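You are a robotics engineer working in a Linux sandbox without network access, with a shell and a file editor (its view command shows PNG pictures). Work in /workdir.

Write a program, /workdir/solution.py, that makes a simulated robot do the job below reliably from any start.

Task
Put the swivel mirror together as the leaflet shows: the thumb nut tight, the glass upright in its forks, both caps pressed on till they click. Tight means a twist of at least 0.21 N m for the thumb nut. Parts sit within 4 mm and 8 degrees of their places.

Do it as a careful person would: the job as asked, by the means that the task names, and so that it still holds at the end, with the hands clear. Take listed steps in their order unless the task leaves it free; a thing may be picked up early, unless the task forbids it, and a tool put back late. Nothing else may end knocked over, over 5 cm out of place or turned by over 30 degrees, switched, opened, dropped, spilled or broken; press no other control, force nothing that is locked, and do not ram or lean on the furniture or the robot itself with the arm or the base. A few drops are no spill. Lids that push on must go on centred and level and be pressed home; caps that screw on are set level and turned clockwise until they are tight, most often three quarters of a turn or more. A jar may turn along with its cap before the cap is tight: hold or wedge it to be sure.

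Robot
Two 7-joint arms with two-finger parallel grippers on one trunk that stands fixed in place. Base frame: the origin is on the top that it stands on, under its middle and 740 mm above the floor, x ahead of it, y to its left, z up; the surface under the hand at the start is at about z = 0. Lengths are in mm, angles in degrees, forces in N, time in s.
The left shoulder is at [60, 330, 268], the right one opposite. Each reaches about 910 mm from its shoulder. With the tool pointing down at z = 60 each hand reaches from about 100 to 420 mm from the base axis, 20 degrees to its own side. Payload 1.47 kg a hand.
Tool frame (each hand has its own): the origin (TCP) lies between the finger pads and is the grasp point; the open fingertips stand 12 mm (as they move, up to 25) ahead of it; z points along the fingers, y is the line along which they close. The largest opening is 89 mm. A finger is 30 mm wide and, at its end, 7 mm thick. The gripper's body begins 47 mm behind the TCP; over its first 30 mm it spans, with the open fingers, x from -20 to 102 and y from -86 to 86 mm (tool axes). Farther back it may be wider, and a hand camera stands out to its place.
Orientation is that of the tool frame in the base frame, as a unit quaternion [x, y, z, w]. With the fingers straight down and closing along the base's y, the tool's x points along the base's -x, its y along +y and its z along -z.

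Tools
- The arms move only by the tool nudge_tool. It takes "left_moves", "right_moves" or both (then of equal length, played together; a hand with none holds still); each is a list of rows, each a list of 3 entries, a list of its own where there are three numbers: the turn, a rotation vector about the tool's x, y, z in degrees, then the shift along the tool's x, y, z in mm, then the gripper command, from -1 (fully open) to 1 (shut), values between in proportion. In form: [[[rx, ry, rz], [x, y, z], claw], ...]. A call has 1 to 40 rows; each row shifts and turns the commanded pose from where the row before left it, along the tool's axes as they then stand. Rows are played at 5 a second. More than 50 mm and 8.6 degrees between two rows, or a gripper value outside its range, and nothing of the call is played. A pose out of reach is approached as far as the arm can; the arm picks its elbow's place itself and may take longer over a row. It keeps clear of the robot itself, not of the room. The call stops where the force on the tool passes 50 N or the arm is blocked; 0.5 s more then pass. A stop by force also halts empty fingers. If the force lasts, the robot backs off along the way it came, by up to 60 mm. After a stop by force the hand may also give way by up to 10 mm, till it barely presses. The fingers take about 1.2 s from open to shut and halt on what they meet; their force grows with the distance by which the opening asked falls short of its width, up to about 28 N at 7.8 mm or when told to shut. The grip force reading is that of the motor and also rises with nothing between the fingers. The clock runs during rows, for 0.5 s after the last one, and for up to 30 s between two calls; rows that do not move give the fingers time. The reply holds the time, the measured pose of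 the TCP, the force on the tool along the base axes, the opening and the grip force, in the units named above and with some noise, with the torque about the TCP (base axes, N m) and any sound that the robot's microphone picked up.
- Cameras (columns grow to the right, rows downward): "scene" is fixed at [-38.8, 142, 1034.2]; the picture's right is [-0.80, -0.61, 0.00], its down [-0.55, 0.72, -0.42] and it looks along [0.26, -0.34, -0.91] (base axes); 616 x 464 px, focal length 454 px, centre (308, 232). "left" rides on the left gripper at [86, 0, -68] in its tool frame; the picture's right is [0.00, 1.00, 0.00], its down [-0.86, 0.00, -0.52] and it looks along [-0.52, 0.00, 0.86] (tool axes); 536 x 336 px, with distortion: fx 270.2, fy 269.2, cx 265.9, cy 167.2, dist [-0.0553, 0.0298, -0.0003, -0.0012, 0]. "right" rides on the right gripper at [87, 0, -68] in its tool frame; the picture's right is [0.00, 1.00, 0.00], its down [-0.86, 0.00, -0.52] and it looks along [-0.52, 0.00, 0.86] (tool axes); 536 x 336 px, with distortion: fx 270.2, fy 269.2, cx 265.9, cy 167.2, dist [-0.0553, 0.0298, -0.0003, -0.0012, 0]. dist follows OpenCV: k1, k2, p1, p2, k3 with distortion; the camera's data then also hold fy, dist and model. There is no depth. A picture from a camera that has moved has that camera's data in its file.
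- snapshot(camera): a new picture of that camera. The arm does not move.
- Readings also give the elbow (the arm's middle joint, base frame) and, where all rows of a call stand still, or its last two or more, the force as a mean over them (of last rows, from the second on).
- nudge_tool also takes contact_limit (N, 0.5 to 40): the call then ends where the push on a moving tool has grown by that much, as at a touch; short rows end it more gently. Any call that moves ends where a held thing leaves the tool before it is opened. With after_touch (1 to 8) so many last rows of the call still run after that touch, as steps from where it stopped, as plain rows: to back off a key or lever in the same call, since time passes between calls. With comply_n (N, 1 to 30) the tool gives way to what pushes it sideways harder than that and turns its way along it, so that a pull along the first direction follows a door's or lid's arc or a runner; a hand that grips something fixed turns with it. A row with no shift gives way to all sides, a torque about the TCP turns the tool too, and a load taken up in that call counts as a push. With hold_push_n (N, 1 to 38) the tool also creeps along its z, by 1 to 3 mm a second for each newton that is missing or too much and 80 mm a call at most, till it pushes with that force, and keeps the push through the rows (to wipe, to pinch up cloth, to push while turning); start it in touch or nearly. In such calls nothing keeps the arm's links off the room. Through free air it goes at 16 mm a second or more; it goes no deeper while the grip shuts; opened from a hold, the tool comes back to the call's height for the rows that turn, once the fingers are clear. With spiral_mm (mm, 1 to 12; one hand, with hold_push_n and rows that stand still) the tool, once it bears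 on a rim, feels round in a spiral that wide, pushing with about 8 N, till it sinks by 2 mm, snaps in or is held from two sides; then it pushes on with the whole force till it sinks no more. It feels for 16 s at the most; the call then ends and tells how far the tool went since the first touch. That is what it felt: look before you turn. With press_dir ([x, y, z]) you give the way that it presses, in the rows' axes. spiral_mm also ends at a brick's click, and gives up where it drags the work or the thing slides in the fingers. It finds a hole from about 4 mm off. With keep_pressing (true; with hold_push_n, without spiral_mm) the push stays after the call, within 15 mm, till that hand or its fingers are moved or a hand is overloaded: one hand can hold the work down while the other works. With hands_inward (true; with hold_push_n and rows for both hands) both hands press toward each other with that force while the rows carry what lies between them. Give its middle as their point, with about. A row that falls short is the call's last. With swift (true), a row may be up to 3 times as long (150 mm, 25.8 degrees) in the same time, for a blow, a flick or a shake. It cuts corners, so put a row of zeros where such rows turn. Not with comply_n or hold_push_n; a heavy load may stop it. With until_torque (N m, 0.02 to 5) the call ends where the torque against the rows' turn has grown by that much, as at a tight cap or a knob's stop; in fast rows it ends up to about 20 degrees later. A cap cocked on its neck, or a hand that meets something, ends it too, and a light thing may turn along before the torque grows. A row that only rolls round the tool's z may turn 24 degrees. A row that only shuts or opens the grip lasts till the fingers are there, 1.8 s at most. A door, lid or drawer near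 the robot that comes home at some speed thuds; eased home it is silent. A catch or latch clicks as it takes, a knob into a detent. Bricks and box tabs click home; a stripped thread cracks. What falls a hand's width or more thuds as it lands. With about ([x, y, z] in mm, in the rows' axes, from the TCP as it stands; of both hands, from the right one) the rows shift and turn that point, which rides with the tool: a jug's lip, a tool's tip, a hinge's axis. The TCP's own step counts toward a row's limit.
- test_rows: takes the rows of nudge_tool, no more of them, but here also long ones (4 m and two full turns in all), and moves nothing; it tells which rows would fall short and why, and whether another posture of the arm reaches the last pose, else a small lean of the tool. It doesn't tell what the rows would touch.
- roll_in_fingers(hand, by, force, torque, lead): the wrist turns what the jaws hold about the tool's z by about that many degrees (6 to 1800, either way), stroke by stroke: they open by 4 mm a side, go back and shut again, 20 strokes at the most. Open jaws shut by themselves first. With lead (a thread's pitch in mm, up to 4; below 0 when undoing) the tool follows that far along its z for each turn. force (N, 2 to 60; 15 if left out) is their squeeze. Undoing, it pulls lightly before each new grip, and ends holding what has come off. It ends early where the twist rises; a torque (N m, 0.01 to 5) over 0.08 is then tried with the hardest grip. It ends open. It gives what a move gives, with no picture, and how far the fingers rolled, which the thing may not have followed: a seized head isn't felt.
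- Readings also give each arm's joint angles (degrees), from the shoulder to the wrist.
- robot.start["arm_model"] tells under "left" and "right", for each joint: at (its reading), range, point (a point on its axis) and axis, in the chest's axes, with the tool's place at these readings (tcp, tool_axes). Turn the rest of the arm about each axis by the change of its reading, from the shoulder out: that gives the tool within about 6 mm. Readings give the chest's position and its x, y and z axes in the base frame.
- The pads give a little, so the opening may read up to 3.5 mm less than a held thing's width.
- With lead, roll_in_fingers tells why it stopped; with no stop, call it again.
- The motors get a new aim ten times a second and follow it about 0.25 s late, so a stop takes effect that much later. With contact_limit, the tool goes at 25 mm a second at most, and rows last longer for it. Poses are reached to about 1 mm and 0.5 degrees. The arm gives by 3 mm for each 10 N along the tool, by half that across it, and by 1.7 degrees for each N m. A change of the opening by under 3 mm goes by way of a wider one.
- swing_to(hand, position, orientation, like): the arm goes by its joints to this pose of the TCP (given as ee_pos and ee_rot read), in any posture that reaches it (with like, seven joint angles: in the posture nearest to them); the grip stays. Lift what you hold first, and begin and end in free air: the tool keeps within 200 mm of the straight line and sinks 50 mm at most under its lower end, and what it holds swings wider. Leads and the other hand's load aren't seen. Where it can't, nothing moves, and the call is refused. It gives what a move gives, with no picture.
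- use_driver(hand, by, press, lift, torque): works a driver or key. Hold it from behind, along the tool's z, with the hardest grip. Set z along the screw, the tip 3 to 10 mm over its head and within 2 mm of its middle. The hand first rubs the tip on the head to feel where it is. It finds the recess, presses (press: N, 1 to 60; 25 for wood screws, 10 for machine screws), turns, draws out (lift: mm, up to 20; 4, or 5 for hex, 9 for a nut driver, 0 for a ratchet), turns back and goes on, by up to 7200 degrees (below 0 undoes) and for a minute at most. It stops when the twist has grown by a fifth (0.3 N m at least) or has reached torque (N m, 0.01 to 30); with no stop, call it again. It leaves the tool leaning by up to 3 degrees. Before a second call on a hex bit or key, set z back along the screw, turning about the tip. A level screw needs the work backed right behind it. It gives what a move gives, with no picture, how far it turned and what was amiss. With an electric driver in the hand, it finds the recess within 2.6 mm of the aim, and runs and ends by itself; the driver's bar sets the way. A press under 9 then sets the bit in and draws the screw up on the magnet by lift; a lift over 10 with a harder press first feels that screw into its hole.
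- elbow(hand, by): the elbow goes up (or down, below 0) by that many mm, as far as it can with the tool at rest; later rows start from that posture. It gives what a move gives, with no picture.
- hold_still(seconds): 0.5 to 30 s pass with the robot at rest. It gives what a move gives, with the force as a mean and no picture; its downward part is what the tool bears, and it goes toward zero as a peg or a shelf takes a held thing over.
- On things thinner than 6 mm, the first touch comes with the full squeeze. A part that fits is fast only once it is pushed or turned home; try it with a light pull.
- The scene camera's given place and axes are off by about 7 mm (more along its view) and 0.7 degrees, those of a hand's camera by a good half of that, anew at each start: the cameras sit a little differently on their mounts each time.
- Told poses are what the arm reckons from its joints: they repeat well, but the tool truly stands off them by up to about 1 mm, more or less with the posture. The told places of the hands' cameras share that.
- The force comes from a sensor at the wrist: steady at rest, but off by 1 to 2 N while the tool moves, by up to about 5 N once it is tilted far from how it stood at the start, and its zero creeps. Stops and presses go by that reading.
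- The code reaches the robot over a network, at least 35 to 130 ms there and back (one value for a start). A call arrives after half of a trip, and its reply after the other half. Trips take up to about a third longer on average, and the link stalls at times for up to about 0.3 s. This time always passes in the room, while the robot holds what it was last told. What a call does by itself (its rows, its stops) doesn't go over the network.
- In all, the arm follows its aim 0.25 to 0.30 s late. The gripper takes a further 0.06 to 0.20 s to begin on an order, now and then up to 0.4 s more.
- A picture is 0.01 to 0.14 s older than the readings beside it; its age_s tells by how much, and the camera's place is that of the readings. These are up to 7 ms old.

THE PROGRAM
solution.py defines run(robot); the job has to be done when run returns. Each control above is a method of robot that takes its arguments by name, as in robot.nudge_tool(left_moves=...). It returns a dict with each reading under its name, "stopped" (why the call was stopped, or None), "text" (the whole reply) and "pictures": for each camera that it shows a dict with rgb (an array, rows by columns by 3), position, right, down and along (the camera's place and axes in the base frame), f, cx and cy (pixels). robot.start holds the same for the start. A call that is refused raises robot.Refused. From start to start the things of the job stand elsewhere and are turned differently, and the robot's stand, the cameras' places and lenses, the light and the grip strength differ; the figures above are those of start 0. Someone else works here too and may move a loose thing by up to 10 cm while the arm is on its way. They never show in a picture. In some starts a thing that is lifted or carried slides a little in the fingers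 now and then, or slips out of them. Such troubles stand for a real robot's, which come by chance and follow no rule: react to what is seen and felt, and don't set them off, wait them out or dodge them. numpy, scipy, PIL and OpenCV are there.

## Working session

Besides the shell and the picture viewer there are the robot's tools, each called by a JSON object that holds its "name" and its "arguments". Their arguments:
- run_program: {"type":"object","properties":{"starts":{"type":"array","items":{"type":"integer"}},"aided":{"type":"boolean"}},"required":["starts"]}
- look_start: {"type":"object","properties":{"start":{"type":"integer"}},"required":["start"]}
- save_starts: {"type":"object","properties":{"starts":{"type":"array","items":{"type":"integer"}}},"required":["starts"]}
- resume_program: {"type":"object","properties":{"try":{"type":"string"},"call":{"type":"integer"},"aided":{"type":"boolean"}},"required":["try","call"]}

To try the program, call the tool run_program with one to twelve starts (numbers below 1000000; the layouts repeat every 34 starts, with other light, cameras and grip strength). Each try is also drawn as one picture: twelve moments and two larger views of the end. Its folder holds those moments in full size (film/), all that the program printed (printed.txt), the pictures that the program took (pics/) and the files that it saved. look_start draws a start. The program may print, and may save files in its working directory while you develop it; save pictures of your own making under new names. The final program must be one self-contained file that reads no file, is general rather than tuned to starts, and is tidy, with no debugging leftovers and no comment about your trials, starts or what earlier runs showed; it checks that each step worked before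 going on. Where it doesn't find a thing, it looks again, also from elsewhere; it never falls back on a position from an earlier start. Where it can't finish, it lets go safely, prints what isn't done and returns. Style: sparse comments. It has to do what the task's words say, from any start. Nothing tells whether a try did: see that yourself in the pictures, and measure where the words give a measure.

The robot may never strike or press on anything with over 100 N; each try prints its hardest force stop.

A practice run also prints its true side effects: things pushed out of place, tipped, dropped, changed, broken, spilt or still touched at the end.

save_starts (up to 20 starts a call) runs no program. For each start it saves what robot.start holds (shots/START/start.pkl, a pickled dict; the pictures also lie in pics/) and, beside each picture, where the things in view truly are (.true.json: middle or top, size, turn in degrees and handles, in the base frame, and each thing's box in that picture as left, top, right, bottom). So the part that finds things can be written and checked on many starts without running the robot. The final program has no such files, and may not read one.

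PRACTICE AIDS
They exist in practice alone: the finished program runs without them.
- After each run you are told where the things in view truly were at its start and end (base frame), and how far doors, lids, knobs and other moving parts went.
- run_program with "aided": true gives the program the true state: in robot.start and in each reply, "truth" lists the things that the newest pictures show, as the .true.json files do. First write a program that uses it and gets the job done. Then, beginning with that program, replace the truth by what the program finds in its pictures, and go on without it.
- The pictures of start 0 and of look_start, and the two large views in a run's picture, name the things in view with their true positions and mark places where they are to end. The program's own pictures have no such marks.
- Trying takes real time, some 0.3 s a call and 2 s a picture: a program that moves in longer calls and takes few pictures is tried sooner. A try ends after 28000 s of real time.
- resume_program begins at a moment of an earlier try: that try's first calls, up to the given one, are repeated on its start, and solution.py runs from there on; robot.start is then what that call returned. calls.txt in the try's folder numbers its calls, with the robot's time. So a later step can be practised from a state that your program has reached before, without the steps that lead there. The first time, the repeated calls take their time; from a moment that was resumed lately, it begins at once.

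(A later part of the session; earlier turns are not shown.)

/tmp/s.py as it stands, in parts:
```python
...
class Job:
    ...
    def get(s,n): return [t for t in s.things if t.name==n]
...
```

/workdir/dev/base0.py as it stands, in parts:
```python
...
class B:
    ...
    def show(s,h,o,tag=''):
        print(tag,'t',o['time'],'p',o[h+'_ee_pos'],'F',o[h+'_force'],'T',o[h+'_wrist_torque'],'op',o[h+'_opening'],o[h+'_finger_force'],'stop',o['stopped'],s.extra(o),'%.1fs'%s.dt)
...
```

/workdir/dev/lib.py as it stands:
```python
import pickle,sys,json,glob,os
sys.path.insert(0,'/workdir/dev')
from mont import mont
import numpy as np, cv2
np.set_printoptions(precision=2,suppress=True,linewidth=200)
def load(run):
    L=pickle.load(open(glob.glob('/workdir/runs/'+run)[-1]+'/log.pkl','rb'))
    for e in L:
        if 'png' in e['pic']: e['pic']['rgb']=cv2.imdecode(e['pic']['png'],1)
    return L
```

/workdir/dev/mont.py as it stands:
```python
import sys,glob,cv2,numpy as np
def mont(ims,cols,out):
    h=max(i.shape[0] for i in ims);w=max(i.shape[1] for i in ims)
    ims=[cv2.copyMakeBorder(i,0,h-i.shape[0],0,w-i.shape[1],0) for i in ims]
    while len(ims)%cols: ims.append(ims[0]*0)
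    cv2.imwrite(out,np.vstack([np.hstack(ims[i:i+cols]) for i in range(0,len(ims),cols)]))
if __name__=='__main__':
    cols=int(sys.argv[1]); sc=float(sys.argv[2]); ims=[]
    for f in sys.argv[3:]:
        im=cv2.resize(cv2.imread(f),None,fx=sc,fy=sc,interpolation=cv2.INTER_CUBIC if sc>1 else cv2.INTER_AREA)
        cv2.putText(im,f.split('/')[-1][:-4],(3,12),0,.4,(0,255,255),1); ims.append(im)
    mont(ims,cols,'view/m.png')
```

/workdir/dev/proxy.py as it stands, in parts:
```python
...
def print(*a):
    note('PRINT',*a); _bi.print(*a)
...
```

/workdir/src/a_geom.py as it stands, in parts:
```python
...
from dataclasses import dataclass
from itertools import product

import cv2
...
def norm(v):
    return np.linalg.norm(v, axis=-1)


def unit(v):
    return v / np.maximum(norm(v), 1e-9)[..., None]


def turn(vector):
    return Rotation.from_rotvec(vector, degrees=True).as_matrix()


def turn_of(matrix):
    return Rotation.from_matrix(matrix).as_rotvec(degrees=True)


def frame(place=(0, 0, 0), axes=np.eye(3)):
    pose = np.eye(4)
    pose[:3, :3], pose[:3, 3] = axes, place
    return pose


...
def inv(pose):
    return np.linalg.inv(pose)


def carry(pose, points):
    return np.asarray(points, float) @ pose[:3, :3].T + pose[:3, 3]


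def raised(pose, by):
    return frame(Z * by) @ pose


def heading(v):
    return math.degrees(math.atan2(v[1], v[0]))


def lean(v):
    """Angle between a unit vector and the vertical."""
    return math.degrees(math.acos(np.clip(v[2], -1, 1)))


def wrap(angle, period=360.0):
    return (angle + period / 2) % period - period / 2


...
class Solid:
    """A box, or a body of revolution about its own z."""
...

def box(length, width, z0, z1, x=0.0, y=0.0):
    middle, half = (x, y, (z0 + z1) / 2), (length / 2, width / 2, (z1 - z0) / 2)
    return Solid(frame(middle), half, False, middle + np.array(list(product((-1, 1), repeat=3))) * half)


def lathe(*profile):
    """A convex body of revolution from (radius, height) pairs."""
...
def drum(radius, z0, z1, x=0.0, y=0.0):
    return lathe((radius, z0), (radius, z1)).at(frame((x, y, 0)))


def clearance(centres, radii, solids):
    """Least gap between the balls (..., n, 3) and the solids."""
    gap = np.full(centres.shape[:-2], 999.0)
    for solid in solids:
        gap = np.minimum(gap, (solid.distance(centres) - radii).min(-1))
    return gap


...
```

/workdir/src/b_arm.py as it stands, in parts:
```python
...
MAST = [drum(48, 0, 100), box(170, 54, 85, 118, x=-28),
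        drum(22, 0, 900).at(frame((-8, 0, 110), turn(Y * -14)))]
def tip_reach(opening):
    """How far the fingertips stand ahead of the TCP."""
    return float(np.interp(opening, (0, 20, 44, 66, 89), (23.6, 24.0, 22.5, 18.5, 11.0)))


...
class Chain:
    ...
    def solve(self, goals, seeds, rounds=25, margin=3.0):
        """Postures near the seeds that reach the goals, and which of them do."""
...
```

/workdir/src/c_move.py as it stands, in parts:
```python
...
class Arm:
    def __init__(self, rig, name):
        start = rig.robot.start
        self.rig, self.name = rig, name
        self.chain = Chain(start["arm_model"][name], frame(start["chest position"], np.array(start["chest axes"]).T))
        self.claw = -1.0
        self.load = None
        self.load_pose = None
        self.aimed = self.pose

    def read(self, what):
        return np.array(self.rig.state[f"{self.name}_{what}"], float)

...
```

View /workdir/view/m.png

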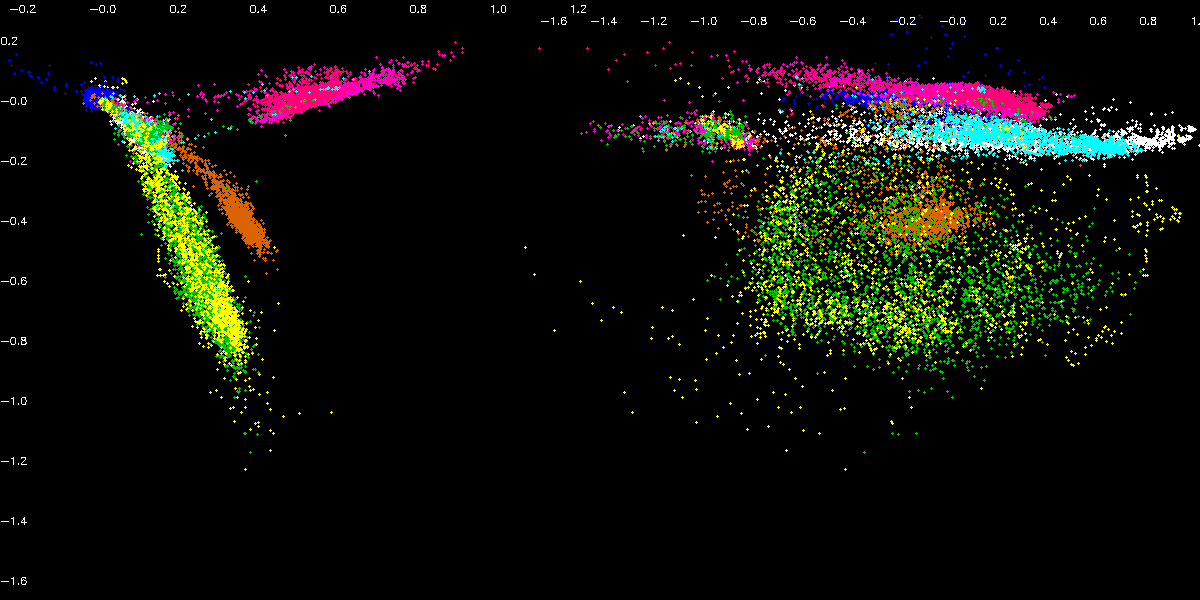

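```bash
cd /workdir && cat > src/d_parts.py <<'E'
# ---------------------------------------------------------------- the things on the table

TABLE, PALE, PINK, WOOD, GOLD, DARK = range(6)
ROD_TOP, POST_SPAN, POST_LENGTH, THREAD_PITCH = 124.0, 74.0, 115.0, 1.25


@dataclass(eq=False)
class Kind:
    """Shapes are given standing upright on z = 0, long side along x."""
    name: str
    colour: int
    solids: list
    marks: tuple = ()           # holes and flat faces whose outlines show
    is_round: bool = True
    width: float = 0.0          # between the fingers
    low: float = 0.0            # height of the fingertips on it
    balls: tuple = ()           # its bulk when carried
    lying: np.ndarray = None    # its pose after falling over

    @property
    def bounds(self):
        corners = np.vstack([solid.corners for solid in self.solids])
        return corners.min(0), corners.max(0)


def hoop(radius, count):
    return [(radius * math.cos(a), radius * math.sin(a)) for a in np.arange(count) * 2 * math.pi / count]


def prong(side, z0, z1):
    arc = [(8 * math.sin(a), side * 8 * math.cos(a), z) for a in np.linspace(-1.12, 1.12, 13) for z in (z0, z1)]
    return Solid(frame((0, side * 5.5, (z0 + z1) / 2)), (5.5, 2, (z1 - z0) / 2), False, np.array(arc))


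def on_side(radius, length):
    return frame((-length / 2, 0, radius), turn(Y * 90))


FOOT = Kind("foot", PALE, [lathe((62, 0), (62, 10), (58, 14), (12, 18)), drum(4, 18, ROD_TOP)])
DISH = Kind("dish", PINK, [lathe((50, 0), (54, 15))], (lathe((4.4, 18)),), width=24, low=6.5,
            balls=[(x, y, 9, 11) for x, y in [(0, 0), *hoop(22, 6), *hoop(44, 16)]])
SLEEVE = Kind("sleeve", PALE, [drum(11, 0, 60)], width=22, low=30,
              balls=[(0, 0, z, 12) for z in (10, 25, 50)], lying=on_side(11, 60))
BAR = Kind("cross bar", PINK, [box(176, 22, 0, 16)],
           (lathe((4.4, 16)), *(box(6.8, 12.8, 16, 16, x) for x in (-POST_SPAN, POST_SPAN))),
           is_round=False, width=22, low=3, balls=[(x, 0, 9, 11) for x in range(-80, 81, 16)])
NUT = Kind("thumb nut", GOLD, [drum(14.8, 0, 15)], (lathe((4.2, 15)),), width=28.5, low=4,
           balls=[(0, 0, 12, 15)], lying=on_side(14, 15))
POST = Kind("post", PALE, [drum(8, 15, 94), box(6, 12, 0, 15), *(prong(s, 94, POST_LENGTH) for s in (-1, 1))],
            tuple(prong(s, POST_LENGTH, POST_LENGTH) for s in (-1, 1)), is_round=False, width=16, low=66,
            balls=[(0, 0, z, 9) for z in range(7, 110, 11)], lying=on_side(8, POST_LENGTH))
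GLASS = Kind("glass", PINK,
             [lathe((58, -7), (60, -4), (60, 4), (58, 7)).at(frame(Z * 60, turn(X * 90))),
              *(drum(3, 65, 83).at(frame(Z * 60, turn(Y * side))) for side in (-90, 90))],
             is_round=False, width=14, low=92,
             balls=[(x, 0, 60 + z, 9) for x, z in hoop(52, 24) + hoop(26, 8)]
             + [(x, 0, 60, 5) for x in (-79, -68, 68, 79)])
CAP = Kind("cap", GOLD, [lathe((11.5, 0), (11.5, 13), (10, 17), (7, 20), (2, 22))], width=23, low=3,
           balls=[(0, 0, 11, 12)], lying=on_side(11.5, 22))
POST_HOLDER = Kind("post holder", WOOD, [box(120, 50, 0, 18)], is_round=False)
GLASS_HOLDER = Kind("glass holder", WOOD, [box(108, 44, 0, 30)], is_round=False)
LEAFLET = Kind("leaflet", PALE, [box(420, 6, 0, 325).at(frame((0, -94, 0), turn(X * -35.5)))], is_round=False)


class Thing:
    """Its pose is None while unknown; it goes along with the thing that it is on."""

    def __init__(self, kind, on=None, local=None):
        self.kind, self.name, self.on, self.local = kind, kind.name, on, local

    @property
    def pose(self):
        if self.on is None or self.local is None:
            return self.local
        return None if self.on.pose is None else self.on.pose @ self.local

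    @pose.setter
    def pose(self, pose):
        self.local = pose if self.on is None else inv(self.on.pose) @ pose

    @property
    def root(self):
        return self if self.on is None else self.on.root

    @property
    def solids(self):
        pose = self.pose
        return [] if pose is None else [solid.at(pose) for solid in self.kind.solids]

    @property
    def shapes(self):
        return self.solids + [mark.at(self.pose) for mark in self.kind.marks]


E
cat > src/e_view.py <<'E'
# ---------------------------------------------------------------- pictures

def log_colour(rgb):
    red, green, blue = np.log(cv2.GaussianBlur(rgb.astype(np.float32), (0, 0), 0.6) + 12).transpose(2, 0, 1)
    return np.dstack([red - green, blue - green, green])


def told_pose(picture):
    axes = np.array([picture[key] for key in ("right", "down", "along")], float).T
    return frame(picture["position"], Rotation.from_matrix(axes).as_matrix())


def finger_solids(opening):
    tip, pad = tip_reach(opening), opening / 2
    return [solid for side in (-1, 1) for solid in (box(33, 12, tip - 40, tip + 2, y=side * (pad + 4.3)),
                                                    box(33, 20, tip - 60, tip - 20, y=side * (pad + 9)),
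                                                    box(33, 50, -90, tip - 42, y=side * (pad + 24)))]


class Camera:
    def __init__(self, picture, tool):
        self.focal = np.array([picture["f"], picture.get("fy", picture["f"])], float)
        self.centre = np.array([picture["cx"], picture["cy"]], float)
        self.dist = np.array(picture.get("dist", np.zeros(5)), float)
        self.size = np.array(picture["rgb"].shape[1::-1])
        self.told = self.mount = inv(tool) @ told_pose(picture)
        self.table = None

    def learn_table(self, pictures):
        """The table top is the bluest large surface; colours are judged against it."""
        colours = np.vstack([log_colour(rgb)[::4, ::4].reshape(-1, 3) for rgb in pictures])
        colours = colours[colours[:, 2] > np.median(colours[:, 2]) - 0.35]
        blueness = colours[:, 1] - colours[:, 0]
        self.table = np.median(colours[blueness > np.percentile(blueness, 60)], 0)


class View:
    """What a hand's camera shows, or would show, from one pose of the tool."""

    def __init__(self, camera, tool, opening, rgb=None, load=()):
        self.camera, self.tool, self.opening, self.rgb = camera, tool, opening, rgb
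        self.in_hand = [solid.at(tool) for solid in (*finger_solids(opening), *load)]

    @property
    def pose(self):
        return self.tool @ self.camera.mount

    @cached_property
    def classes(self):
        red, blue, light = (log_colour(self.rgb) - self.camera.table).transpose(2, 0, 1)
        depth, hue = np.hypot(red, blue), np.degrees(np.arctan2(-blue, red))
        return np.select([(depth > 0.22) & (np.abs(hue) < 28), (depth > 0.27) & (hue > 57) & (hue < 100),
                          (depth > 0.3) & (hue > 28) & (hue < 100), (light < -0.6) & (depth > 0.06), depth < 0.085],
                         [PINK, GOLD, WOOD, DARK, TABLE], PALE).astype(np.uint8)

    @cached_property
    def tones(self):
        mix = np.array([[0.2, 0.3, 0.1], [1, -1, 0], [0, -1, 1]], np.float32)
        return cv2.GaussianBlur(self.rgb.astype(np.float32), (0, 0), 0.6) @ mix.T

    def local(self, points):
        pose = self.pose
        return (points - pose[:3, 3]) @ pose[:3, :3]

    def project(self, points):
        local = self.local(points)
        x, y = np.moveaxis(local[..., :2] / np.maximum(local[..., 2:], 5), -1, 0)
        k1, k2, p1, p2, k3 = self.camera.dist
        r = np.minimum(x * x + y * y, 2.0)
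        scale = 1 + r * (k1 + r * (k2 + r * k3)) + 2 * (p1 * y + p2 * x)
        return np.stack([x * scale + p2 * r, y * scale + p1 * r], -1) * self.camera.focal + self.camera.centre

    def at_height(self, pixels, height):
        flat = (np.array(pixels, float).reshape(-1, 1, 2) - self.camera.centre) / self.camera.focal
        flat = cv2.undistortPoints(flat, np.eye(3), self.camera.dist)[:, 0]
        rays, eye = np.c_[flat, np.ones(len(flat))] @ self.pose[:3, :3].T, self.pose[:3, 3]
        return eye + rays * ((height - eye[2]) / np.minimum(rays[:, 2:], -0.05))

    def sees(self, points, solids=()):
        """Which points are in the picture and not behind the fingers or the solids."""
        pixels = self.project(points)
        seen = (pixels > 3).all(1) & (pixels < self.camera.size - 4).all(1) & (self.local(points)[:, 2] > 20)
        for solid in (*self.in_hand, *solids):
            if seen.any():
                seen[seen] = ~solid.hides(points[seen], self.pose[:3, 3])
        return seen

    def classes_at(self, points):
        seen, found = self.sees(points), np.full(len(points), -1)
        columns, rows = np.rint(self.project(points[seen])).astype(int).T
        found[seen] = self.classes[rows, columns]
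        return found

    def blobs(self, colour):
        mask = cv2.morphologyEx((self.classes == colour).astype(np.uint8), cv2.MORPH_OPEN, np.ones((3, 3)))
        count, labels, stats, _ = cv2.connectedComponentsWithStats(mask)
        for label, (left, top, width, height, _) in enumerate(stats[1:], 1):
            yield np.argwhere(labels[top:top + height, left:left + width] == label)[:, ::-1] + (left, top)

    def overlap(self, solid, colour):
        """How well the colour fills the solid's outline, how much table is round it, and the weight of this."""
        hull = cv2.convexHull(self.project(solid.corners).astype(np.float32))[:, 0]
        area = cv2.contourArea(hull)
        rim = int(np.clip(math.sqrt(area) * 0.35, 4, 25))
        (left, top), (right, bottom) = np.clip([hull.min(0) - rim, hull.max(0) + rim + 2], 0, self.camera.size).astype(int)
        if area < 4 or right <= left or bottom <= top:
            return 0.0, 0.0, 0.0
        classes = self.classes[top:bottom, left:right]
        fine = np.zeros((3 * (bottom - top), 3 * (right - left)), np.uint8)
        cv2.fillConvexPoly(fine, np.rint((hull - (left, top)) * 3 + 1).astype(np.int32), 1)
        inside = np.ascontiguousarray(fine[1::3, 1::3])
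        within = np.bincount(classes[inside > 0], minlength=6)
        around = np.bincount(classes[cv2.dilate(inside, np.ones((2 * rim + 1,) * 2, np.uint8)) > inside], minlength=6)
        known = within[colour] + within[TABLE]
        return (within[colour] / max(known + around[colour], 1), around[TABLE] / max(around.sum() - around[DARK], 1),
                known / math.sqrt(area))

    def outline(self, shape, solids):
        """Visible points on the shape's outline, with their outward directions in the picture."""
        local = self.local(shape.corners)
        if local[:, 2].min() < 5:
            return np.zeros((0, 3)), np.zeros((0, 2))
        flat = local[:, :2] / local[:, 2:] * self.camera.focal
        order = cv2.convexHull(flat.astype(np.float32), returnPoints=False)[:, 0]
        order = np.r_[order, order[0]]
        run = np.r_[0, np.cumsum(norm(np.diff(flat[order], axis=0)))]
        stops = np.arange(1, run[-1] - 0.1, 3.0)
        points, nexts = (np.stack([np.interp(at, run, axis) for axis in shape.corners[order].T], 1)
                         for at in (stops, stops + 0.1))
        seen = self.sees(points, [solid for solid in solids if not np.allclose(solid.pose, shape.pose)])
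        along = unit(self.project(nexts[seen]) - self.project(points[seen]))
        return points[seen], along[:, ::-1] * (1, -1)

    def finger_outline(self):
        """The same for the wide open fingers."""
        tip, pad = 10.8, 44.45
        lines = [((15, pad + 2.5, tip), (15, pad + 5.5, tip), Z),
                 ((10, pad - 0.55, tip - 1), (-10, pad - 0.55, tip - 1), -Y),
                 ((-15, pad + 0.2, tip - 6), (-15, pad + 0.2, tip - 30), -Y),
                 ((15, pad + 7.6, tip - 2), (15, pad + 7.6, tip - 14), Y)]
        points, normals = [], []
        for (first, last, out), side in product(lines, ((1, 1, 1), (1, -1, 1))):
            line = np.linspace(first, last, 8)
            pixels, beside = (self.project(carry(self.tool, p * side)) for p in (line, line + out))
            normal = unit(pixels[-1] - pixels[0])[::-1] * (1, -1)
            points.append(carry(self.tool, line * side))
            normals += [normal * np.sign(normal @ (beside[0] - pixels[0]))] * 8
        return np.vstack(points), np.array(normals)

    def edges(self, points, normals, reach):
        """How far along its normal the best edge near each point lies, and whether there is one."""
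        steps = np.arange(-reach - 1, reach + 1.01, 0.5)
        samples = (self.project(points)[:, None] + steps[:, None] * normals[:, None]).astype(np.float32)
        profile = cv2.remap(self.tones, samples[..., 0], samples[..., 1], cv2.INTER_CUBIC,
                            borderMode=cv2.BORDER_REPLICATE)
        slope = norm(profile[:, 2:] - profile[:, :-2])
        before, here, after = slope[:, :-2], slope[:, 1:-1], slope[:, 2:]
        merit = np.where((here >= before) & (here > after), here / (1 + (steps[2:-2] / reach) ** 2), 0)
        best = np.arange(len(points)), merit.argmax(1)
        between = (after[best] - before[best]) / np.maximum(2 * here[best] - before[best] - after[best], 1e-6) / 4
        return steps[2:-2][best[1]] + np.clip(between, -0.25, 0.25), merit[best] > 2.5

    def leverage(self, points, normals, pivot):
        """Pixels that the points move along their normals for each mm and degree about the pivot."""
        pixels = self.project(points)
        shifts = np.stack([((self.project(points + 0.1 * axis) - pixels) * normals).sum(1) * 10
                           for axis in pivot[:3, :3].T], 1)
        return np.hstack([shifts, np.radians(np.cross(carry(inv(pivot), points), shifts))])


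def twist(values):
    return frame(values[:3], turn(values[3:]))


def robust_step(rows, offsets, weights, values, spreads, scale):
    """Least squares step that discounts outliers and keeps the values within about their spreads."""
    step = np.zeros(len(values))
    for _ in range(6):
        weighted = rows.T * weights / (1 + ((offsets - rows @ step) / scale) ** 2)
        step = np.linalg.solve(weighted @ rows + np.diag(spreads ** -2), weighted @ offsets - values / spreads ** 2)
    return step


E
python3 - <<'E'
s=open('/workdir/src/a_geom.py').read()
s=s.replace('''

def box(''','''
    def hides(self, points, eye):
        """Which of the lines from the points to the eye pass through it."""
        start = (points - self.pose[:3, 3]) @ self.pose[:3, :3]
        way = (eye - points) @ self.pose[:3, :3] + 1e-9
        half = np.array(self.half) - 0.2
        middle, span = -start / way, half / np.abs(way)
        if self.is_round:
            square = (way[:, :2] ** 2).sum(1, keepdims=True)
            middle[:, :2] = -(start * way)[:, :2].sum(1, keepdims=True) / square
            inside = half[0] ** 2 - ((start + middle * way)[:, :2] ** 2).sum(1, keepdims=True)
            span[:, :2] = np.sqrt(np.maximum(inside, 0) / square)
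        return np.maximum((middle - span).max(1), 0) < np.minimum((middle + span).min(1), 1)


def box(''',1)
s=s.replace("from itertools import product\n","from functools import cached_property\nfrom itertools import product\n")
open('/workdir/src/a_geom.py','w').write(s)
E
cat > src/f_table.py <<'E'
# ---------------------------------------------------------------- finding and measuring

def score(kind, pose, views):
    """How well the pictures agree that such a thing stands there on the bare table, 0 to 1."""
    body = kind.solids[0].at(pose)
    fill, bare, weight = np.array([view.overlap(body, kind.colour) for view in views]).T
    total = weight.sum() + 2
    return fill @ weight / total * min(1.0, bare @ weight / total / 0.35)


def climb(kind, pose, views):
    """The best scoring pose nearby."""
    best, size = score(kind, pose, views), max(kind.solids[0].half)
    moves = [(X, 0), (-X, 0), (Y, 0), (-Y, 0)]
    if not kind.is_round or lean(pose[:3, 2]) > 45:
        moves += [(0 * X, 80 / size), (0 * X, -80 / size)]
    step = size / 4
    while step > 0.6 + size / 120:
        middle = frame(kind.solids[0].at(pose).pose[:3, 3])
        trials = [middle @ frame(way * step, turn(Z * yaw * step)) @ inv(middle) @ pose for way, yaw in moves]
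        scores = [score(kind, trial, views) for trial in trials]
        if max(scores) > best:
            best, pose = max(scores), trials[np.argmax(scores)]
        else:
            step /= 2
    return best, pose


def guesses(kind, rest, views):
    """Poses that would explain patches of the kind's colour."""
    body = kind.solids[0].at(rest)
    for view in views:
        for blob in view.blobs(kind.colour):
            spots = view.at_height(blob[::len(blob) // 300 + 1], body.pose[2, 3])
            along = np.linalg.eigh(np.cov(spots[:, :2].T))[1][:, 1]
            pose = frame(spots.mean(0), turn(Z * heading(along))) @ frame(-body.pose[:3, 3]) @ rest
            pixels = view.project(kind.solids[0].at(pose).corners).astype(np.float32)
            if 0.2 * len(blob) < cv2.contourArea(cv2.convexHull(pixels)) * 0.4 < 1.8 * len(blob):
                yield pose


def leaflet_guesses(views):
    """The leaflet is where there are small pink patches on paper."""
    spots = []
    for view in views:
        paper = cv2.blur((view.classes == PALE).astype(np.float32), (41, 41))
        middles = [blob.mean(0).astype(int) for blob in view.blobs(PINK)]
        spots += [view.at_height(at, 130)[0] for at in middles if paper[at[1], at[0]] > 0.7]
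    for (x, y), yaw in product([(0, 0), *hoop(70, 4)] if spots else [], range(0, 360, 30)):
        yield frame(np.median(spots, 0) + (x, y, -130), turn(Z * yaw))


def matches(kind, poses, views, count=3):
    """The best few distinct places among the guessed poses, as (score, pose)."""
    chosen = []
    for first, pose in sorted(((score(kind, pose, views), pose) for pose in poses), key=lambda m: -m[0]):
        if first > 0.2 and len(chosen) < count and all(norm(pose[:3, 3] - p[:3, 3]) > 20 for _, p in chosen):
            chosen.append(climb(kind, pose, views))
    return chosen


FLAT = (5, 5, 0.7, 0, 0, 5)


def align(groups, views, solids, spread=FLAT, pivot=None, reach=6.0, calibrate=False):
    """Moves the first thing of each group till the group's outlines lie on the pictures' edges.

    The spread tells how far it may be off, in mm and degrees about the pivot.
    Returns the share of the outlines that then has an edge.
    """
    cameras = list(dict.fromkeys(view.camera for view in views)) if calibrate else []
    poses, mounts = [group[0].pose for group in groups], [camera.mount for camera in cameras]
    pivots = [frame(pose[:3, 3]) if pivot is None else pivot for pose in poses]
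    spreads = np.r_[[*spread] * len(groups) + [4, 4, 4, 0.6, 0.6, 0.6] * len(cameras), 0.3] + 1e-4
    for index, (group, pose) in enumerate(zip(groups, poses)):
        if all(thing.kind.is_round for thing in group) and lean(pose[:3, 2]) < 45:
            spreads[6 * index + 5] = 1e-4
    values = np.zeros(len(spreads))
    for span in (reach, reach * 0.7, max(reach * 0.4, 2), 1.5, 1.5):
        rows, offsets, weights = [], [], []
        for view in views:
            outlines = [(index, view.outline(shape, solids + [s for thing in group for s in thing.solids]))
                        for index, group in enumerate(groups) for member in group for shape in member.shapes]
            for index, (points, normals) in outlines + [(None, view.finger_outline()) for _ in cameras[:1]]:
                if not len(points):
                    continue
                block = np.zeros((len(points), len(groups) + len(cameras), 6))
                if index is not None:
                    block[:, index] = view.leverage(points, normals, pivots[index] @ frame(values[6 * index:][:3]))
                if calibrate:
                    block[:, len(groups) + cameras.index(view.camera)] = -view.leverage(points, normals, view.pose)
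                # The last unknown is by how much blur makes outlines look wider.
                rows.append(np.c_[block.reshape(len(points), -1), np.full(len(points), index is not None)])
                offset, found = view.edges(points, normals, span)
                offsets.append(offset)
                weights.append(found)
        if sum(map(len, rows)) < 12:
            return 0.0
        rows, offsets, weights = np.vstack(rows), np.concatenate(offsets), np.concatenate(weights)
        step = robust_step(rows, offsets, weights, values, spreads, span / 3)
        values += step
        changes = [twist(v) for v in values[:-1].reshape(-1, 6)]
        for group, pose, about, change in zip(groups, poses, pivots, changes):
            group[0].pose = about @ change @ inv(about) @ pose
        for camera, mount, change in zip(cameras, mounts, changes[len(groups):]):
            camera.mount = mount @ change
    return float(np.mean(weights & (np.abs(offsets - rows @ step) < 1)))


class Table:
    """What stands where."""

    def __init__(self):
        self.foot, self.dish, self.sleeve, self.bar, self.nut, self.leaflet = map(
            Thing, (FOOT, DISH, SLEEVE, BAR, NUT, LEAFLET))
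        self.holders = [Thing(POST_HOLDER), Thing(GLASS_HOLDER)]
        self.posts = [Thing(POST, self.holders[0], frame((x, 0, 3))) for x in (-32, 32)]
        self.glass = Thing(GLASS, self.holders[1], frame(Z * 4))
        self.caps = [Thing(CAP), Thing(CAP)]
        self.parts = [self.dish, self.sleeve, self.bar, self.nut, *self.posts, self.glass, *self.caps]
        self.things = [self.foot, *self.holders, self.leaflet, *self.parts]
        self.wall = []
        self.spots = np.zeros((0, 3))

    def solids(self, *skipped):
        return self.wall + [solid for thing in self.things if thing not in skipped for solid in thing.solids]

    def find(self, things, views, least=0.45):
        """Gives those of the things a pose that the pictures show."""
        found = []
        for kind in dict.fromkeys(thing.kind for thing in things):
            for rest in (np.eye(4),):
                poses = leaflet_guesses(views) if kind is LEAFLET else guesses(kind, rest, views)
                found += [(*match, kind) for match in matches(kind, poses, views, 4 if kind is CAP else 3)]
        self.found = found
        for value, pose, kind in sorted(found, key=lambda m: -m[0]):
            thing = next((t for t in things if t.kind is kind and t.pose is None), None)
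            middle = kind.solids[0].at(pose).pose[None, :3, 3]
            if thing and value > least and clearance(middle, 0, self.solids()) > 3:
                thing.pose = pose

    def find_top(self, views):
        """Notes where the table top is bare, and the wall along its edge behind the leaflet."""
        grid = np.stack(np.meshgrid(np.arange(-300, 1000, 10.0), np.arange(-1000, 1000, 10.0), [0.0]), -1)[:, :, 0]
        classes = np.array([view.classes_at(grid.reshape(-1, 3)) for view in views])
        bare = ((classes == TABLE).sum(0) * 2 > (classes >= 0).sum(0)).reshape(grid.shape[:2]).astype(np.uint8)
        self.spots = grid[cv2.erode(bare, np.ones((15, 15)), borderValue=0) > 0]
        if self.leaflet.pose is not None and len(self.spots):
            top = grid[cv2.morphologyEx(bare, cv2.MORPH_OPEN, np.ones((7, 7))) > 0]
            backs = [turn(Z * yaw) @ self.leaflet.pose[:3, :3] for yaw in range(-25, 26)]
            axes = min(backs, key=lambda a: (top @ a[:, 1]).max() - self.leaflet.pose[:3, 3] @ a[:, 1])
            self.wall = [box(4000, 600, 0, 1500, y=(top @ axes[:, 1]).max() + 305).at(frame(axes=axes))]


E
cat > dev/off.py <<'E'
from lib import *
import time
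exec(''.join(open(f).read() for f in sorted(glob.glob('/workdir/src/[a-f]_*.py'))))
NAMES={'mirror foot':'foot','trinket dish':'dish','stem sleeve':'sleeve','fork post':'post','round mirror':'glass','post cap':'cap','mirror holder':'glass holder'}
def tool(e,c=None): c=c or e['cam']; return frame(e['read'][c+'_ee_pos'],Rotation.from_quat(e['read'][c+'_ee_rot']).as_matrix())
def views_of(run):
    L=[e for e in load(run) if e['cam']!='scene']; cams={}; V=[]
    for e in L:
        c=cams.get(e['cam']) or cams.setdefault(e['cam'],Camera(e['pic'],tool(e)))
        v=View(c,frame(tool(e)[:3,3],(told_pose(e['pic'])@inv(c.told))[:3,:3]),e['read'][e['cam']+'_opening'],e['pic']['rgb']); v.e=e; V.append(v)
    for c in cams.values(): c.learn_table([v.rgb for v in V if v.camera is c][:4])
    return V,cams
def truth_of(V):
    T=[]
    for v in V:
        for t in v.e['truth'] or []:
            n=NAMES.get(t['name'],t['name']); p=frame((*t['centre'][:2],t['foot_top_z'][0]),turn(Z*t['yaw']))
            if not any(m==n and norm(q[:3,3]-p[:3,3])<5 for m,q in T): T.append((n,p))
    return T
def err(th,T):
    if th.pose is None: return None
    c=[p for n,p in T if n==th.name]
    if not c: return 'notruth'
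    p=min(c,key=lambda p:norm(p[:3,3]-th.pose[:3,3]))
    return np.r_[(th.pose-p)[:3,3],0 if th.kind.is_round else wrap(heading(th.pose[:3,0])-heading(p[:3,0]),180)].round(1)
def draw(v,things,solids=(),sc=3,crop=None):
    im=cv2.resize(v.rgb[:,:,::-1],None,fx=sc,fy=sc,interpolation=cv2.INTER_CUBIC); P=[]
    so=list(solids)+[s for t in things for s in t.solids]
    for t in things:
        if t.pose is None: continue
        for sh in t.shapes:
            p,n=v.outline(sh,so)
            for u in v.project(p): cv2.circle(im,tuple(((u+.5)*sc-.5).round().astype(int)),1 if sc>2 else 0,(0,255,0),-1); P.append(u)
    if crop and P:
        c=((np.min(P,0)+np.max(P,0))/2*sc).astype(int); c=np.clip(c,crop//2,np.array(im.shape[1::-1])-crop//2); im=im[c[1]-crop//2:c[1]+crop//2,c[0]-crop//2:c[0]+crop//2]
    return im
def dm(c): d=inv(c.told)@c.mount; return np.r_[d[:3,3],turn_of(d[:3,:3])]
E
cat > dev/t1.py <<'E'
from off import *
for run in sys.argv[1:]:
    V,cams=views_of(run); S=V[:8]; T=truth_of(S); tb=Table(); t0=time.time()
    big=[tb.dish,tb.bar,*tb.holders]; tb.find(big,S); t1=time.time()
    f1=tb.found
    q=align([[t] for t in big if t.pose is not None],S,tb.solids(*big)+MAST,(10,10,.3,0,0,5),reach=12,calibrate=True); t2=time.time()
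    tb.find([t for t in tb.things if t.pose is None and t.on is None],S); t3=time.time(); tb.find_top(S)
    print('==',run,'q %.2f'%q,'t %.1f %.1f %.1f'%(t1-t0,t2-t1,t3-t2),[dm(c) for c in cams.values()],'wall',[(heading(w.pose[:3,1]),norm(w.pose[:2,3])-300) for w in tb.wall])
    print('  ',*[f'{t.name}{err(t,T)}' for t in tb.things if t.on is None])
    print('  ',*[k.name[:6]+':'+'/'.join('%.2f'%m[0] for m in f1+tb.found if m[2] is k) for k in dict.fromkeys(m[2] for m in f1+tb.found)])
E
python3 dev/t1.py 007_start0 007_start1 007_start4
```

```text
== 007_start0 q 0.88 t 0.8 0.5 1.3 [array([ 0.06,  0.07,  4.28, -0.46,  0.27,  0.36]), array([ 1.38,  1.98, -1.52,  0.06,  0.06,  0.02])] wall [(-0.2500000000000291, np.float64(777.2615909830336))]
   foot[-1.2 -0.6  0.   0. ] post holder[143.1 -73.1  -0.   11.7] glass holder[  41.4 -379.6   -0.    83.2] leaflet[-0.5  0.   0.  -0.3] dish[-0.8  0.6  0.5  0. ] sleeve[-0.9  0.5 -0.   0. ] cross bar[-0.7  0.  -0.1 -0.3] thumb nut[-1.1  0.   0.   0. ] cap[-1.3 -0.4 -0.   0. ] cap[-0.6 -0.2  0.   0. ]
   dish:0.92/0.65/0.66 cross :0.82/0.65/0.72 post h:0.84/0.89/0.85 glass :0.81/0.86/0.82 foot:0.86/0.70/0.55 leafle:0.89/0.89/0.89 sleeve:0.85/0.58/0.49 thumb :0.94/0.69/0.69 cap:0.95/0.94/0.76/0.42
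== 007_start1 q 0.92 t 0.7 0.4 1.6 [array([ 2.5 , -0.76,  6.31,  0.18,  0.24,  0.34]), array([ 0.47,  0.38,  5.01,  0.02, -0.14, -0.08])] wall [(84.0, np.float64(340.5392477867772))]
   foot[ 0.1 -1.8  0.   0. ] post holder[ 0.3  0.1 -0.1 -0.1] glass holder[0.5 0.3 0.  0. ] leaflet[-4.6 -1.3  0.   0. ] dish[ 0.  -0.7  0.4  0. ] sleeve[ 0.2 -0.2 -0.   0. ] cross bar[-0.  -1.1 -0.1  0.4] thumb nut[-2.1 -0.1  0.   0. ] cap[1.1 0.  0.  0. ] cap[2.1 0.4 0.  0. ]
   dish:0.87/0.87/0.47 cross :0.81/0.55/0.61 post h:0.88/0.85/0.55 glass :0.86/0.84/0.83 foot:0.92/0.58/0.58 leafle:0.88/0.88/0.88 sleeve:0.84/0.46/0.36 thumb :0.94/0.81/0.70 cap:0.94/0.93/0.80/0.51
== 007_start4 q 0.91 t 0.6 0.4 1.4 [array([-0.21,  1.55,  0.03, -0.34,  0.21, -0.32]), array([ 1.14, -2.99, -3.74,  0.02, -0.3 ,  0.39])] wall [(-25.250000000000025, np.float64(696.9397920223121))]
   foot[-0.3 -1.2  0.   0. ] post holder[-0.9  0.3 -0.2  0.1] glass holder[-0.9  0.2 -0.  -0.2] leaflet[-1.1  3.9  0.  -1.3] dish[-0.7 -0.1  0.3  0. ] sleeve[-0.2 -0.2  0.   0. ] cross bar[-0.2  0.3 -0.2  0.1] thumb nut[-2.   0.1 -0.   0. ] cap[-0.9 -0.2  0.   0. ] cap[-1.8 -0.5 -0.   0. ]
   dish:0.93/0.50/0.51 cross :0.83/0.65/0.60 post h:0.89/0.81/0.83 glass :0.86/0.82/0.78 foot:0.94/0.94/0.63 leafle:0.89/0.89/0.89 sleeve:0.88/0.46/0.50 thumb :0.85/0.79/0.74 cap:0.96/0.93/0.68/0.38
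```

```bash
cd /workdir && cat > dev/t2.py <<'E'
from off import *
ims=[]
for run in sys.argv[1:]:
    V,cams=views_of(run); S=V[:8]; T=truth_of(S)
    grid = np.stack(np.meshgrid(np.arange(-300, 1200, 5.0), np.arange(-1100, 1100, 5.0), [0.0]), -1)[:, :, 0]
    cl=np.array([v.classes_at(grid.reshape(-1,3)) for v in S]); n=(cl==TABLE).sum(0); m=(cl>=0).sum(0)
    im=np.stack([np.minimum(n*90,255),255*(n*2>m)*.6,(m==0)*90],1).reshape(*grid.shape[:2],3).astype(np.uint8)
    px=lambda p:(int((p[0]+300)/5),int((p[1]+1100)/5))
    for nm,p in T:
        if nm=='leaflet': cv2.polylines(im,[np.array([px(c) for c in carry(p,[(-210,-96,0),(210,-96,0),(210,96,0),(-210,96,0)])])],True,(0,255,255))
    for y in(330,-330): cv2.circle(im,px((60,y)),12,(255,255,255))
    im=np.ascontiguousarray(im.transpose(1,0,2)[::-1,::-1]); cv2.putText(im,run[9:],(3,14),0,.5,(255,255,255)); ims.append(cv2.resize(im,None,fx=.7,fy=.7,interpolation=cv2.INTER_AREA))
mont(ims,4,'view/m.png')
E
python3 dev/t2.py 007_start{0,1,4,9,11,15,20,25,27,28,33}
```

```text
(no output)
```

View /workdir/view/m.png

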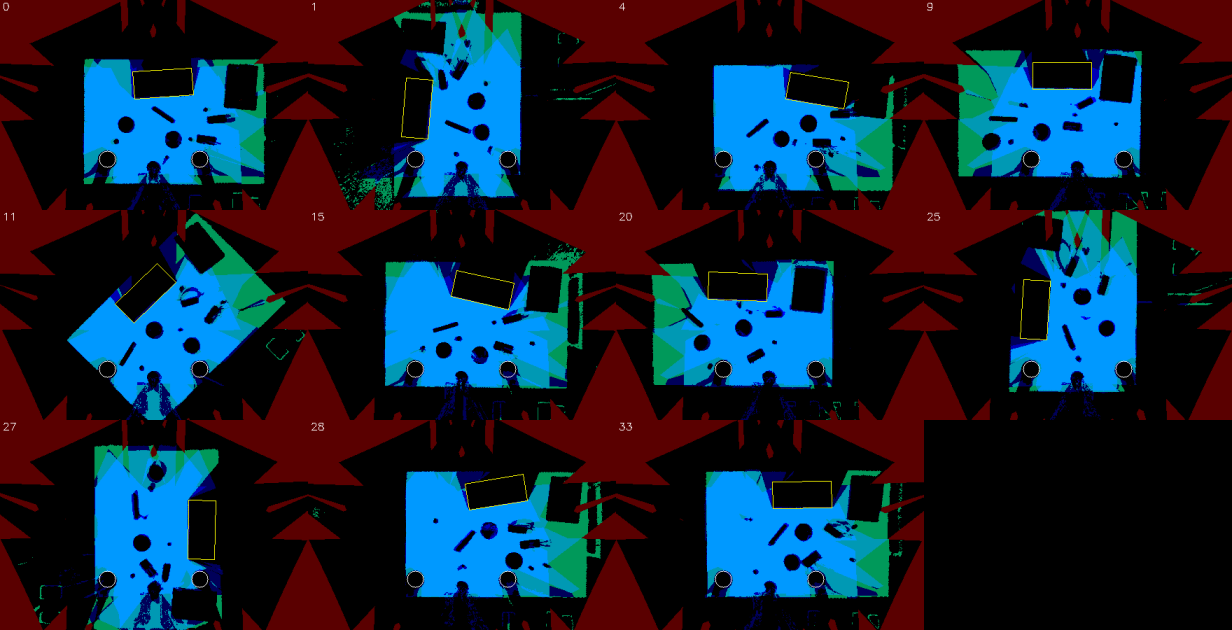

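```bash
cd /workdir && python3 - <<'E'
s=open('src/f_table.py').read()
a=s.index("        bare = ((classes == TABLE)")
s=s[:a]+'''        votes, voters = (m.sum(0).reshape(grid.shape[:2]) for m in (classes == TABLE, classes >= 0))
        self.spots = grid[cv2.erode(np.uint8(votes * 2 > voters), np.ones((15, 15)), borderValue=0) > 0]
        top = grid[cv2.morphologyEx(np.uint8(votes > 0), cv2.MORPH_OPEN, np.ones((9, 9))) > 0]
        if self.leaflet.pose is not None and len(top):
            yaw = heading(self.leaflet.pose[:3, 0])
            axes = turn(Z * (yaw + wrap(cv2.minAreaRect(top[:, :2].astype(np.float32))[2] - yaw, 90)))
            back = (self.leaflet.solids[0].corners @ axes[:, 1]).max()
            edge = np.clip((top @ axes[:, 1]).max(), back, back + 90)
            self.wall = [box(4000, 600, 0, 1500, y=edge + 305).at(frame(axes=axes))]


'''
s=s.replace('''                found += [(*match, kind) for match in matches(kind, poses, views, 4 if kind is CAP else 3)]
''','''                for value, pose in matches(kind, poses, views, 4 if kind is CAP else 3):
                    if value > least:
                        bonus = rim_share(raised(pose, 4), views) if kind is GLASS_HOLDER else 0
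                        found.append((value + bonus, pose, kind))
''').replace("if thing and value > least and clearance","if thing and clearance")
s=s.replace('''def climb(''','''def rim_share(pose, views):
    """How much of the upper rim of a glass at that pose looks pink."""
    rim = carry(pose, [(x, 0, 60 + z) for x, z in hoop(58, 48) if z > 0])
    classes = np.concatenate([view.classes_at(rim) for view in views])
    return (classes == PINK).sum() / ((classes >= 0).sum() + 1)


def climb(''')
open('src/f_table.py','w').write(s)
s=open('src/e_view.py').read()
s=s.replace("known = within[colour] + within[TABLE]\n","known = 0.7 * (within[colour] + within[TABLE]) + 0.3 * (within.sum() - within[DARK])\n")
open('src/e_view.py','w').write(s)
E
python3 dev/t1.py 007_start{0,1,4,9,11,15,20,25,27,28,33} | sed 's/np.float64//; s/\([0-9]\.[0-9][0-9]\)[0-9]*/\1/g; s/  */ /g'
```

```text
== 007_start0 q 0.93 t 0.7 0.5 1.4 [array([ 0.05, 0.06, 4.27, -0.46, 0.28, 0.37]), array([ 1.38, 1.98, -1.5 , 0.06, 0.06, 0.01])] wall [(1.27e-14, (775.0))]
 foot[-1.1 -0.6 -0. 0. ] post holder[-0.7 0.3 -0.2 -0. ] glass holder[-0.7 0.1 -0.1 -0. ] leaflet[-0.5 0. 0. -0.3] dish[-0.7 0.6 0.6 0. ] sleeve[-0.8 0.5 0. 0. ] cross bar[-0.7 0. -0. -0.3] thumb nut[-0.1 1. 0. 0. ] cap[-2. -1.1 0. 0. ] cap[ 0.2 -0.9 0. 0. ]
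 dish:0.92/0.47/0.47 cross :0.81/0.62/0.53 post h:0.81/0.71/0.63 glass :0.77/1.58/0.59 foot:0.86/0.55/0.55 leafle:0.87/0.87/0.87 sleeve:0.85/0.49 thumb :0.88/0.64/0.63 cap:0.90/0.89/0.75
== 007_start1 q 0.91 t 0.8 0.5 1.6 [array([ 2.5 , -0.75, 6.32, 0.19, 0.24, 0.34]), array([ 0.47, 0.39, 5.02, 0.02, -0.14, -0.07])] wall [(90.0, (438.87))]
 foot[ 0.1 -1.8 0. 0. ] post holder[ 0.7 -0.1 -0.1 -0. ] glass holder[ 0.4 0.2 0. -0. ] leaflet[-4.4 -1.2 -0. 0. ] dish[ 0. -0.7 0.4 0. ] sleeve[ 0.2 -0.2 0. 0. ] cross bar[-0. -1.1 -0. 0.5] thumb nut[-1.7 -0.1 0. 0. ] cap[ 2.1 0.4 -0. 0. ] cap[ 0.4 0.7 -0. 0. ]
 dish:0.86/0.86 cross :0.81/0.56 post h:0.84/0.79/0.54 glass :0.80/1.59/0.80 foot:0.92/0.58/0.58 leafle:0.86/0.86/0.86 sleeve:0.84/0.46 thumb :0.89/0.72/0.63 cap:0.88/0.88/0.81/0.46
== 007_start4 q 0.91 t 0.8 0.4 1.4 [array([-0.2 , 1.55, 0.03, -0.34, 0.21, -0.31]), array([ 1.13, -2.99, -3.74, 0.02, -0.3 , 0.39])] wall [(1.27e-14, (735.0))]
 foot[-0.3 -1.2 0. 0. ] post holder[-0.9 0.3 -0.2 0.1] glass holder[-0.9 0.2 -0. -0.3] leaflet[-1.1 3.8 0. -1.3] dish[-0.7 -0.1 0.3 0. ] sleeve[-0.1 -0.4 0. 0. ] cross bar[-0.2 0.3 -0.2 0.1] thumb nut[-1.9 0.1 0. 0. ] cap[-1.6 -0.2 0. 0. ] cap[-1.8 -0.5 0. 0. ]
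 dish:0.92 cross :0.82/0.82/0.52 post h:0.85/0.78/0.71 glass :0.83/1.65/0.75 foot:0.94/0.94/0.63 leafle:0.87/0.87/0.87 sleeve:0.88/0.46/0.45 thumb :0.81/0.68/0.68 cap:0.92/0.86/0.68
== 007_start9 q 0.92 t 0.6 0.4 1.1 [array([ 4.14, -0.74, 1.07, 0.12, 0.14, -0.04]), array([-1.31, -0.3 , 7.79, -0.03, 0.65, -0.29])] wall [(1.27e-14, (835.0))]
 foot[ 1.3 -0.4 0. 0. ] post holder[ 0.8 -0.5 -0.1 0.3] glass holder[ 0.6 -0.5 0.2 0.1] leaflet[ 0.4 0.7 0. -0. ] dish[-2.4 4.8 0. 0. ] sleeve[1.2 0. 0. 0. ] cross bar[ 0.4 -0.8 -0. 0.5] thumb nut[-0.2 0.3 0. 0. ] cap[ 0.9 -0.3 0. 0. ] cap[ 0.6 -0.9 0. 0. ]
 dish:0.87 cross :0.81 post h:0.77/0.70/0.60 glass :1.60/0.75/0.58 foot:0.90/0.90/0.57 leafle:0.87/0.87/0.87 sleeve:0.90/0.46 thumb :0.90/0.66/0.62 cap:0.93/0.91/0.79
== 007_start11 q 0.92 t 0.6 0.4 1.3 [array([-0.51, 4.21, 7.45, -0.17, 0.67, 0. ]), array([-1.46, 1.49, 0.11, 0.22, 0.04, 0.2 ])] wall [(45.0, (634.32))]
 foot[ 0.3 -1.7 0. 0. ] post holder[ 5.2 -4.2 -0.1 -0.3] glass holder[ 1.6 -0.4 -0. 0.5] leaflet[-3.9 2.8 0. -0.3] dish[ 0.7 -0.1 0.4 0. ] sleeve[ 1.4 -0.4 0. 0. ] cross bar[ 0.5 -0.1 -0. -0.2] thumb nut[-0.6 0.7 0. 0. ] cap[ 2.6 -0.5 0. 0. ] cap[ 1.8 -2.4 0. 0. ]
 dish:0.86/0.51/0.51 cross :0.88/0.86 post h:0.75/0.69/0.60 glass :0.73/1.31/0.54 foot:0.91/0.92/0.91 leafle:0.79/0.79/0.79 sleeve:0.85/0.46 thumb :0.88/0.62/0.53 cap:0.84/0.84/0.75/0.53
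== 007_start15 q 0.88 t 0.7 0.5 1.3 [array([-0.18, -4.91, 2.95, -0.27, 0.2 , -0.26]), array([-1.02, 1.2 , -3.67, -0.19, 0.14, -0.44])] wall [(1.27e-14, (835.0))]
 foot[ 1.2 -3.2 0. 0. ] post holder[-0.4 -1.8 -0.1 -0. ] glass holder[-0.4 -1.3 -0.1 0.2] leaflet[-2. -2.3 0. 0.5] dish[ 0.2 -0.2 -0.1 0. ] sleeve[0.1 0.5 0. 0. ] cross bar[ 0. 0.5 -0.3 -0.4] thumb nut[-0.1 -0.8 0. 0. ] cap[-0.3 -1.5 0. 0. ] cap[-0.4 -2.3 0. 0. ]
 dish:0.94/0.56/0.56 cross :0.86/0.59/0.50 post h:0.89/0.73/0.89 glass :0.85/1.69/0.85 foot:0.76/0.59/0.76 leafle:0.89/0.89/0.89 sleeve:0.89 thumb :0.91/0.68/0.66 cap:0.92/0.92/0.68
== 007_start20 q 0.93 t 0.7 0.4 1.2 [array([-0.53, 3.35, -8.76, -0.14, 0.36, 0.25]), array([ 2.78, -1.15, 7. , 0.03, 0.28, 0.18])] wall [(1.27e-14, (825.0))]
 foot[-1.5 -0.8 0. 0. ] post holder[0.1 0.1 0. 0.2] glass holder[ 0.4 -0.1 -0.1 -0.6] leaflet[-0.7 -5.4 0. -0.5] dish[0.1 0.1 0. 0. ] sleeve[ 0.8 -0.3 0. 0. ] cross bar[-0.9 -0.4 -0. 0.1] thumb nut[-0.9 0.9 -0. 0. ] cap[0.1 0.4 0. 0. ] cap[-0.3 -0.2 -0. 0. ]
 dish:0.89/0.89 cross :0.87/0.87 post h:0.85/0.69/0.49 glass :0.81/1.53/0.80 foot:0.92/0.60/0.60 leafle:0.84/0.85/0.84 sleeve:0.74/0.46/0.46 thumb :0.81/0.66/0.62 cap:0.92/0.90/0.81
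== 007_start25 q 0.89 t 0.7 0.4 1.4 [array([ 3.71, -0.45, -0.68, -0.23, 0.23, -0.2 ]), array([ 1.14, -4. , 4.06, -0.37, 0.52, -0.4 ])] wall [(90.0, (485.0))]
 foot[2.2 0.2 0. 0. ] post holdernotruth glass holdernotruth leaflet[-3.6 -3.7 -0. -0.8] dish[ 0.5 -1.2 0.4 0. ] sleeve[0.6 0.5 0. 0. ] cross bar[ 0.5 -0.8 -0.3 -0. ] thumb nut[-0.8 -1.3 0. 0. ] cap[-0.5 0.6 0. 0. ] cap[3.1 0.3 0. 0. ]
 dish:0.89 cross :0.82/0.81 post h:0.83/0.79/0.79 glass :0.83/1.51/1.68 foot:0.88/0.88/0.53 leafle:0.78/0.85/0.85 sleeve:0.83 thumb :0.87/0.66/0.64 cap:0.89/0.85/0.84/0.46
== 007_start27 q 0.92 t 0.6 0.4 1.2 [array([-2.05, -3.14, 4.74, 0.2 , 0.06, -0.1 ]), array([-1.88, 1.51, -5.36, -0.33, -0.41, 0.59])] wall [(-90.00, (474.99))]
 foot[-0.5 -0.8 0. 0. ] post holder[-0.4 -0.4 -0. -0.4] glass holder[-0.4 0.3 -0. 0.1] leaflet[-2.5 2.8 0. -0.2] dish[-0.3 -1. 0. 0. ] sleeve[ 1.3 -0.4 0. 0. ] cross bar[-0.2 -0.6 -0.3 -0.6] thumb nut[ 2.8 -0.1 -0. 0. ] cap[-0. -0.4 0. 0. ] cap[-0.2 -0.1 -0. 0. ]
 dish:0.79/0.79 cross :0.79 post h:0.83/0.69 glass :0.75/1.60/1.61 foot:0.92/0.92/0.53 leafle:0.85/0.85/0.85 sleeve:0.88/0.49/0.46 thumb :0.83/0.63/0.61 cap:0.91/0.90/0.86
== 007_start28 q 0.93 t 0.7 0.4 1.1 [array([ 1.46, -3.96, 5.75, -0.47, 0.2 , -0.18]), array([-1.5 , 0.31, 2.68, -0.01, 0.28, -0.03])] wall [(1.27e-14, (825.0))]
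 foot[ 0. -0.1 -0. 0. ] post holder[ 0.7 -5.4 -0.1 -0.4] glass holder[ 0.3 -0.2 -0.1 0.3] leaflet[-3.7 9. 0. -0.3] dish[ 0.3 -0.5 0.3 0. ] sleeve[-0. -2.1 0. 0. ] cross bar[-0.3 -0.3 0. 0.2] thumb nut[0. 1. 0. 0.] cap[ 0.1 -0. 0. 0. ] cap[ 0.6 0.5 -0. 0. ]
 dish:0.91/0.60/0.60 cross :0.84/0.84 post h:0.85/0.75/0.75 glass :0.81/1.68/0.71 foot:0.79/0.59/0.56 leafle:0.84/0.84/0.84 sleeve:0.86/0.47/0.50 thumb :0.89/0.69/0.63 cap:0.90/0.90/0.72/0.47
== 007_start33 q 0.93 t 0.7 0.4 1.0 [array([-2.65, -6.26, 0.91, -0.22, -0.05, -0.24]), array([-2.88, 2.64, 1.8 , -0.15, -0.01, 0.33])] wall [(1.27e-14, (835.0))]
 foot[-0.7 0.7 0. 0. ] post holder[-0.5 0.7 -0.3 0.1] glass holder[ 0.2 1.1 -0.1 0.7] leaflet[-2.3 2.5 0. -1. ] dish[0.1 0.5 0. 0. ] sleeve[-1.8 0.5 0. 0. ] cross bar[-0.4 1.5 -0.3 0.3] thumb nut[-1. 1.2 -0. 0. ] cap[1.3 0.5 0. 0. ] cap[ 0.6 1.9 -0. 0. ]
 dish:0.88/0.88/0.53 cross :0.81/0.81 post h:0.85/0.74/0.72 glass :0.84/1.60/0.84 foot:0.93/0.52/0.47 leafle:0.87/0.87/0.87 sleeve:0.88/0.51 thumb :0.89/0.66/0.62 cap:0.92/0.75/0.78
```

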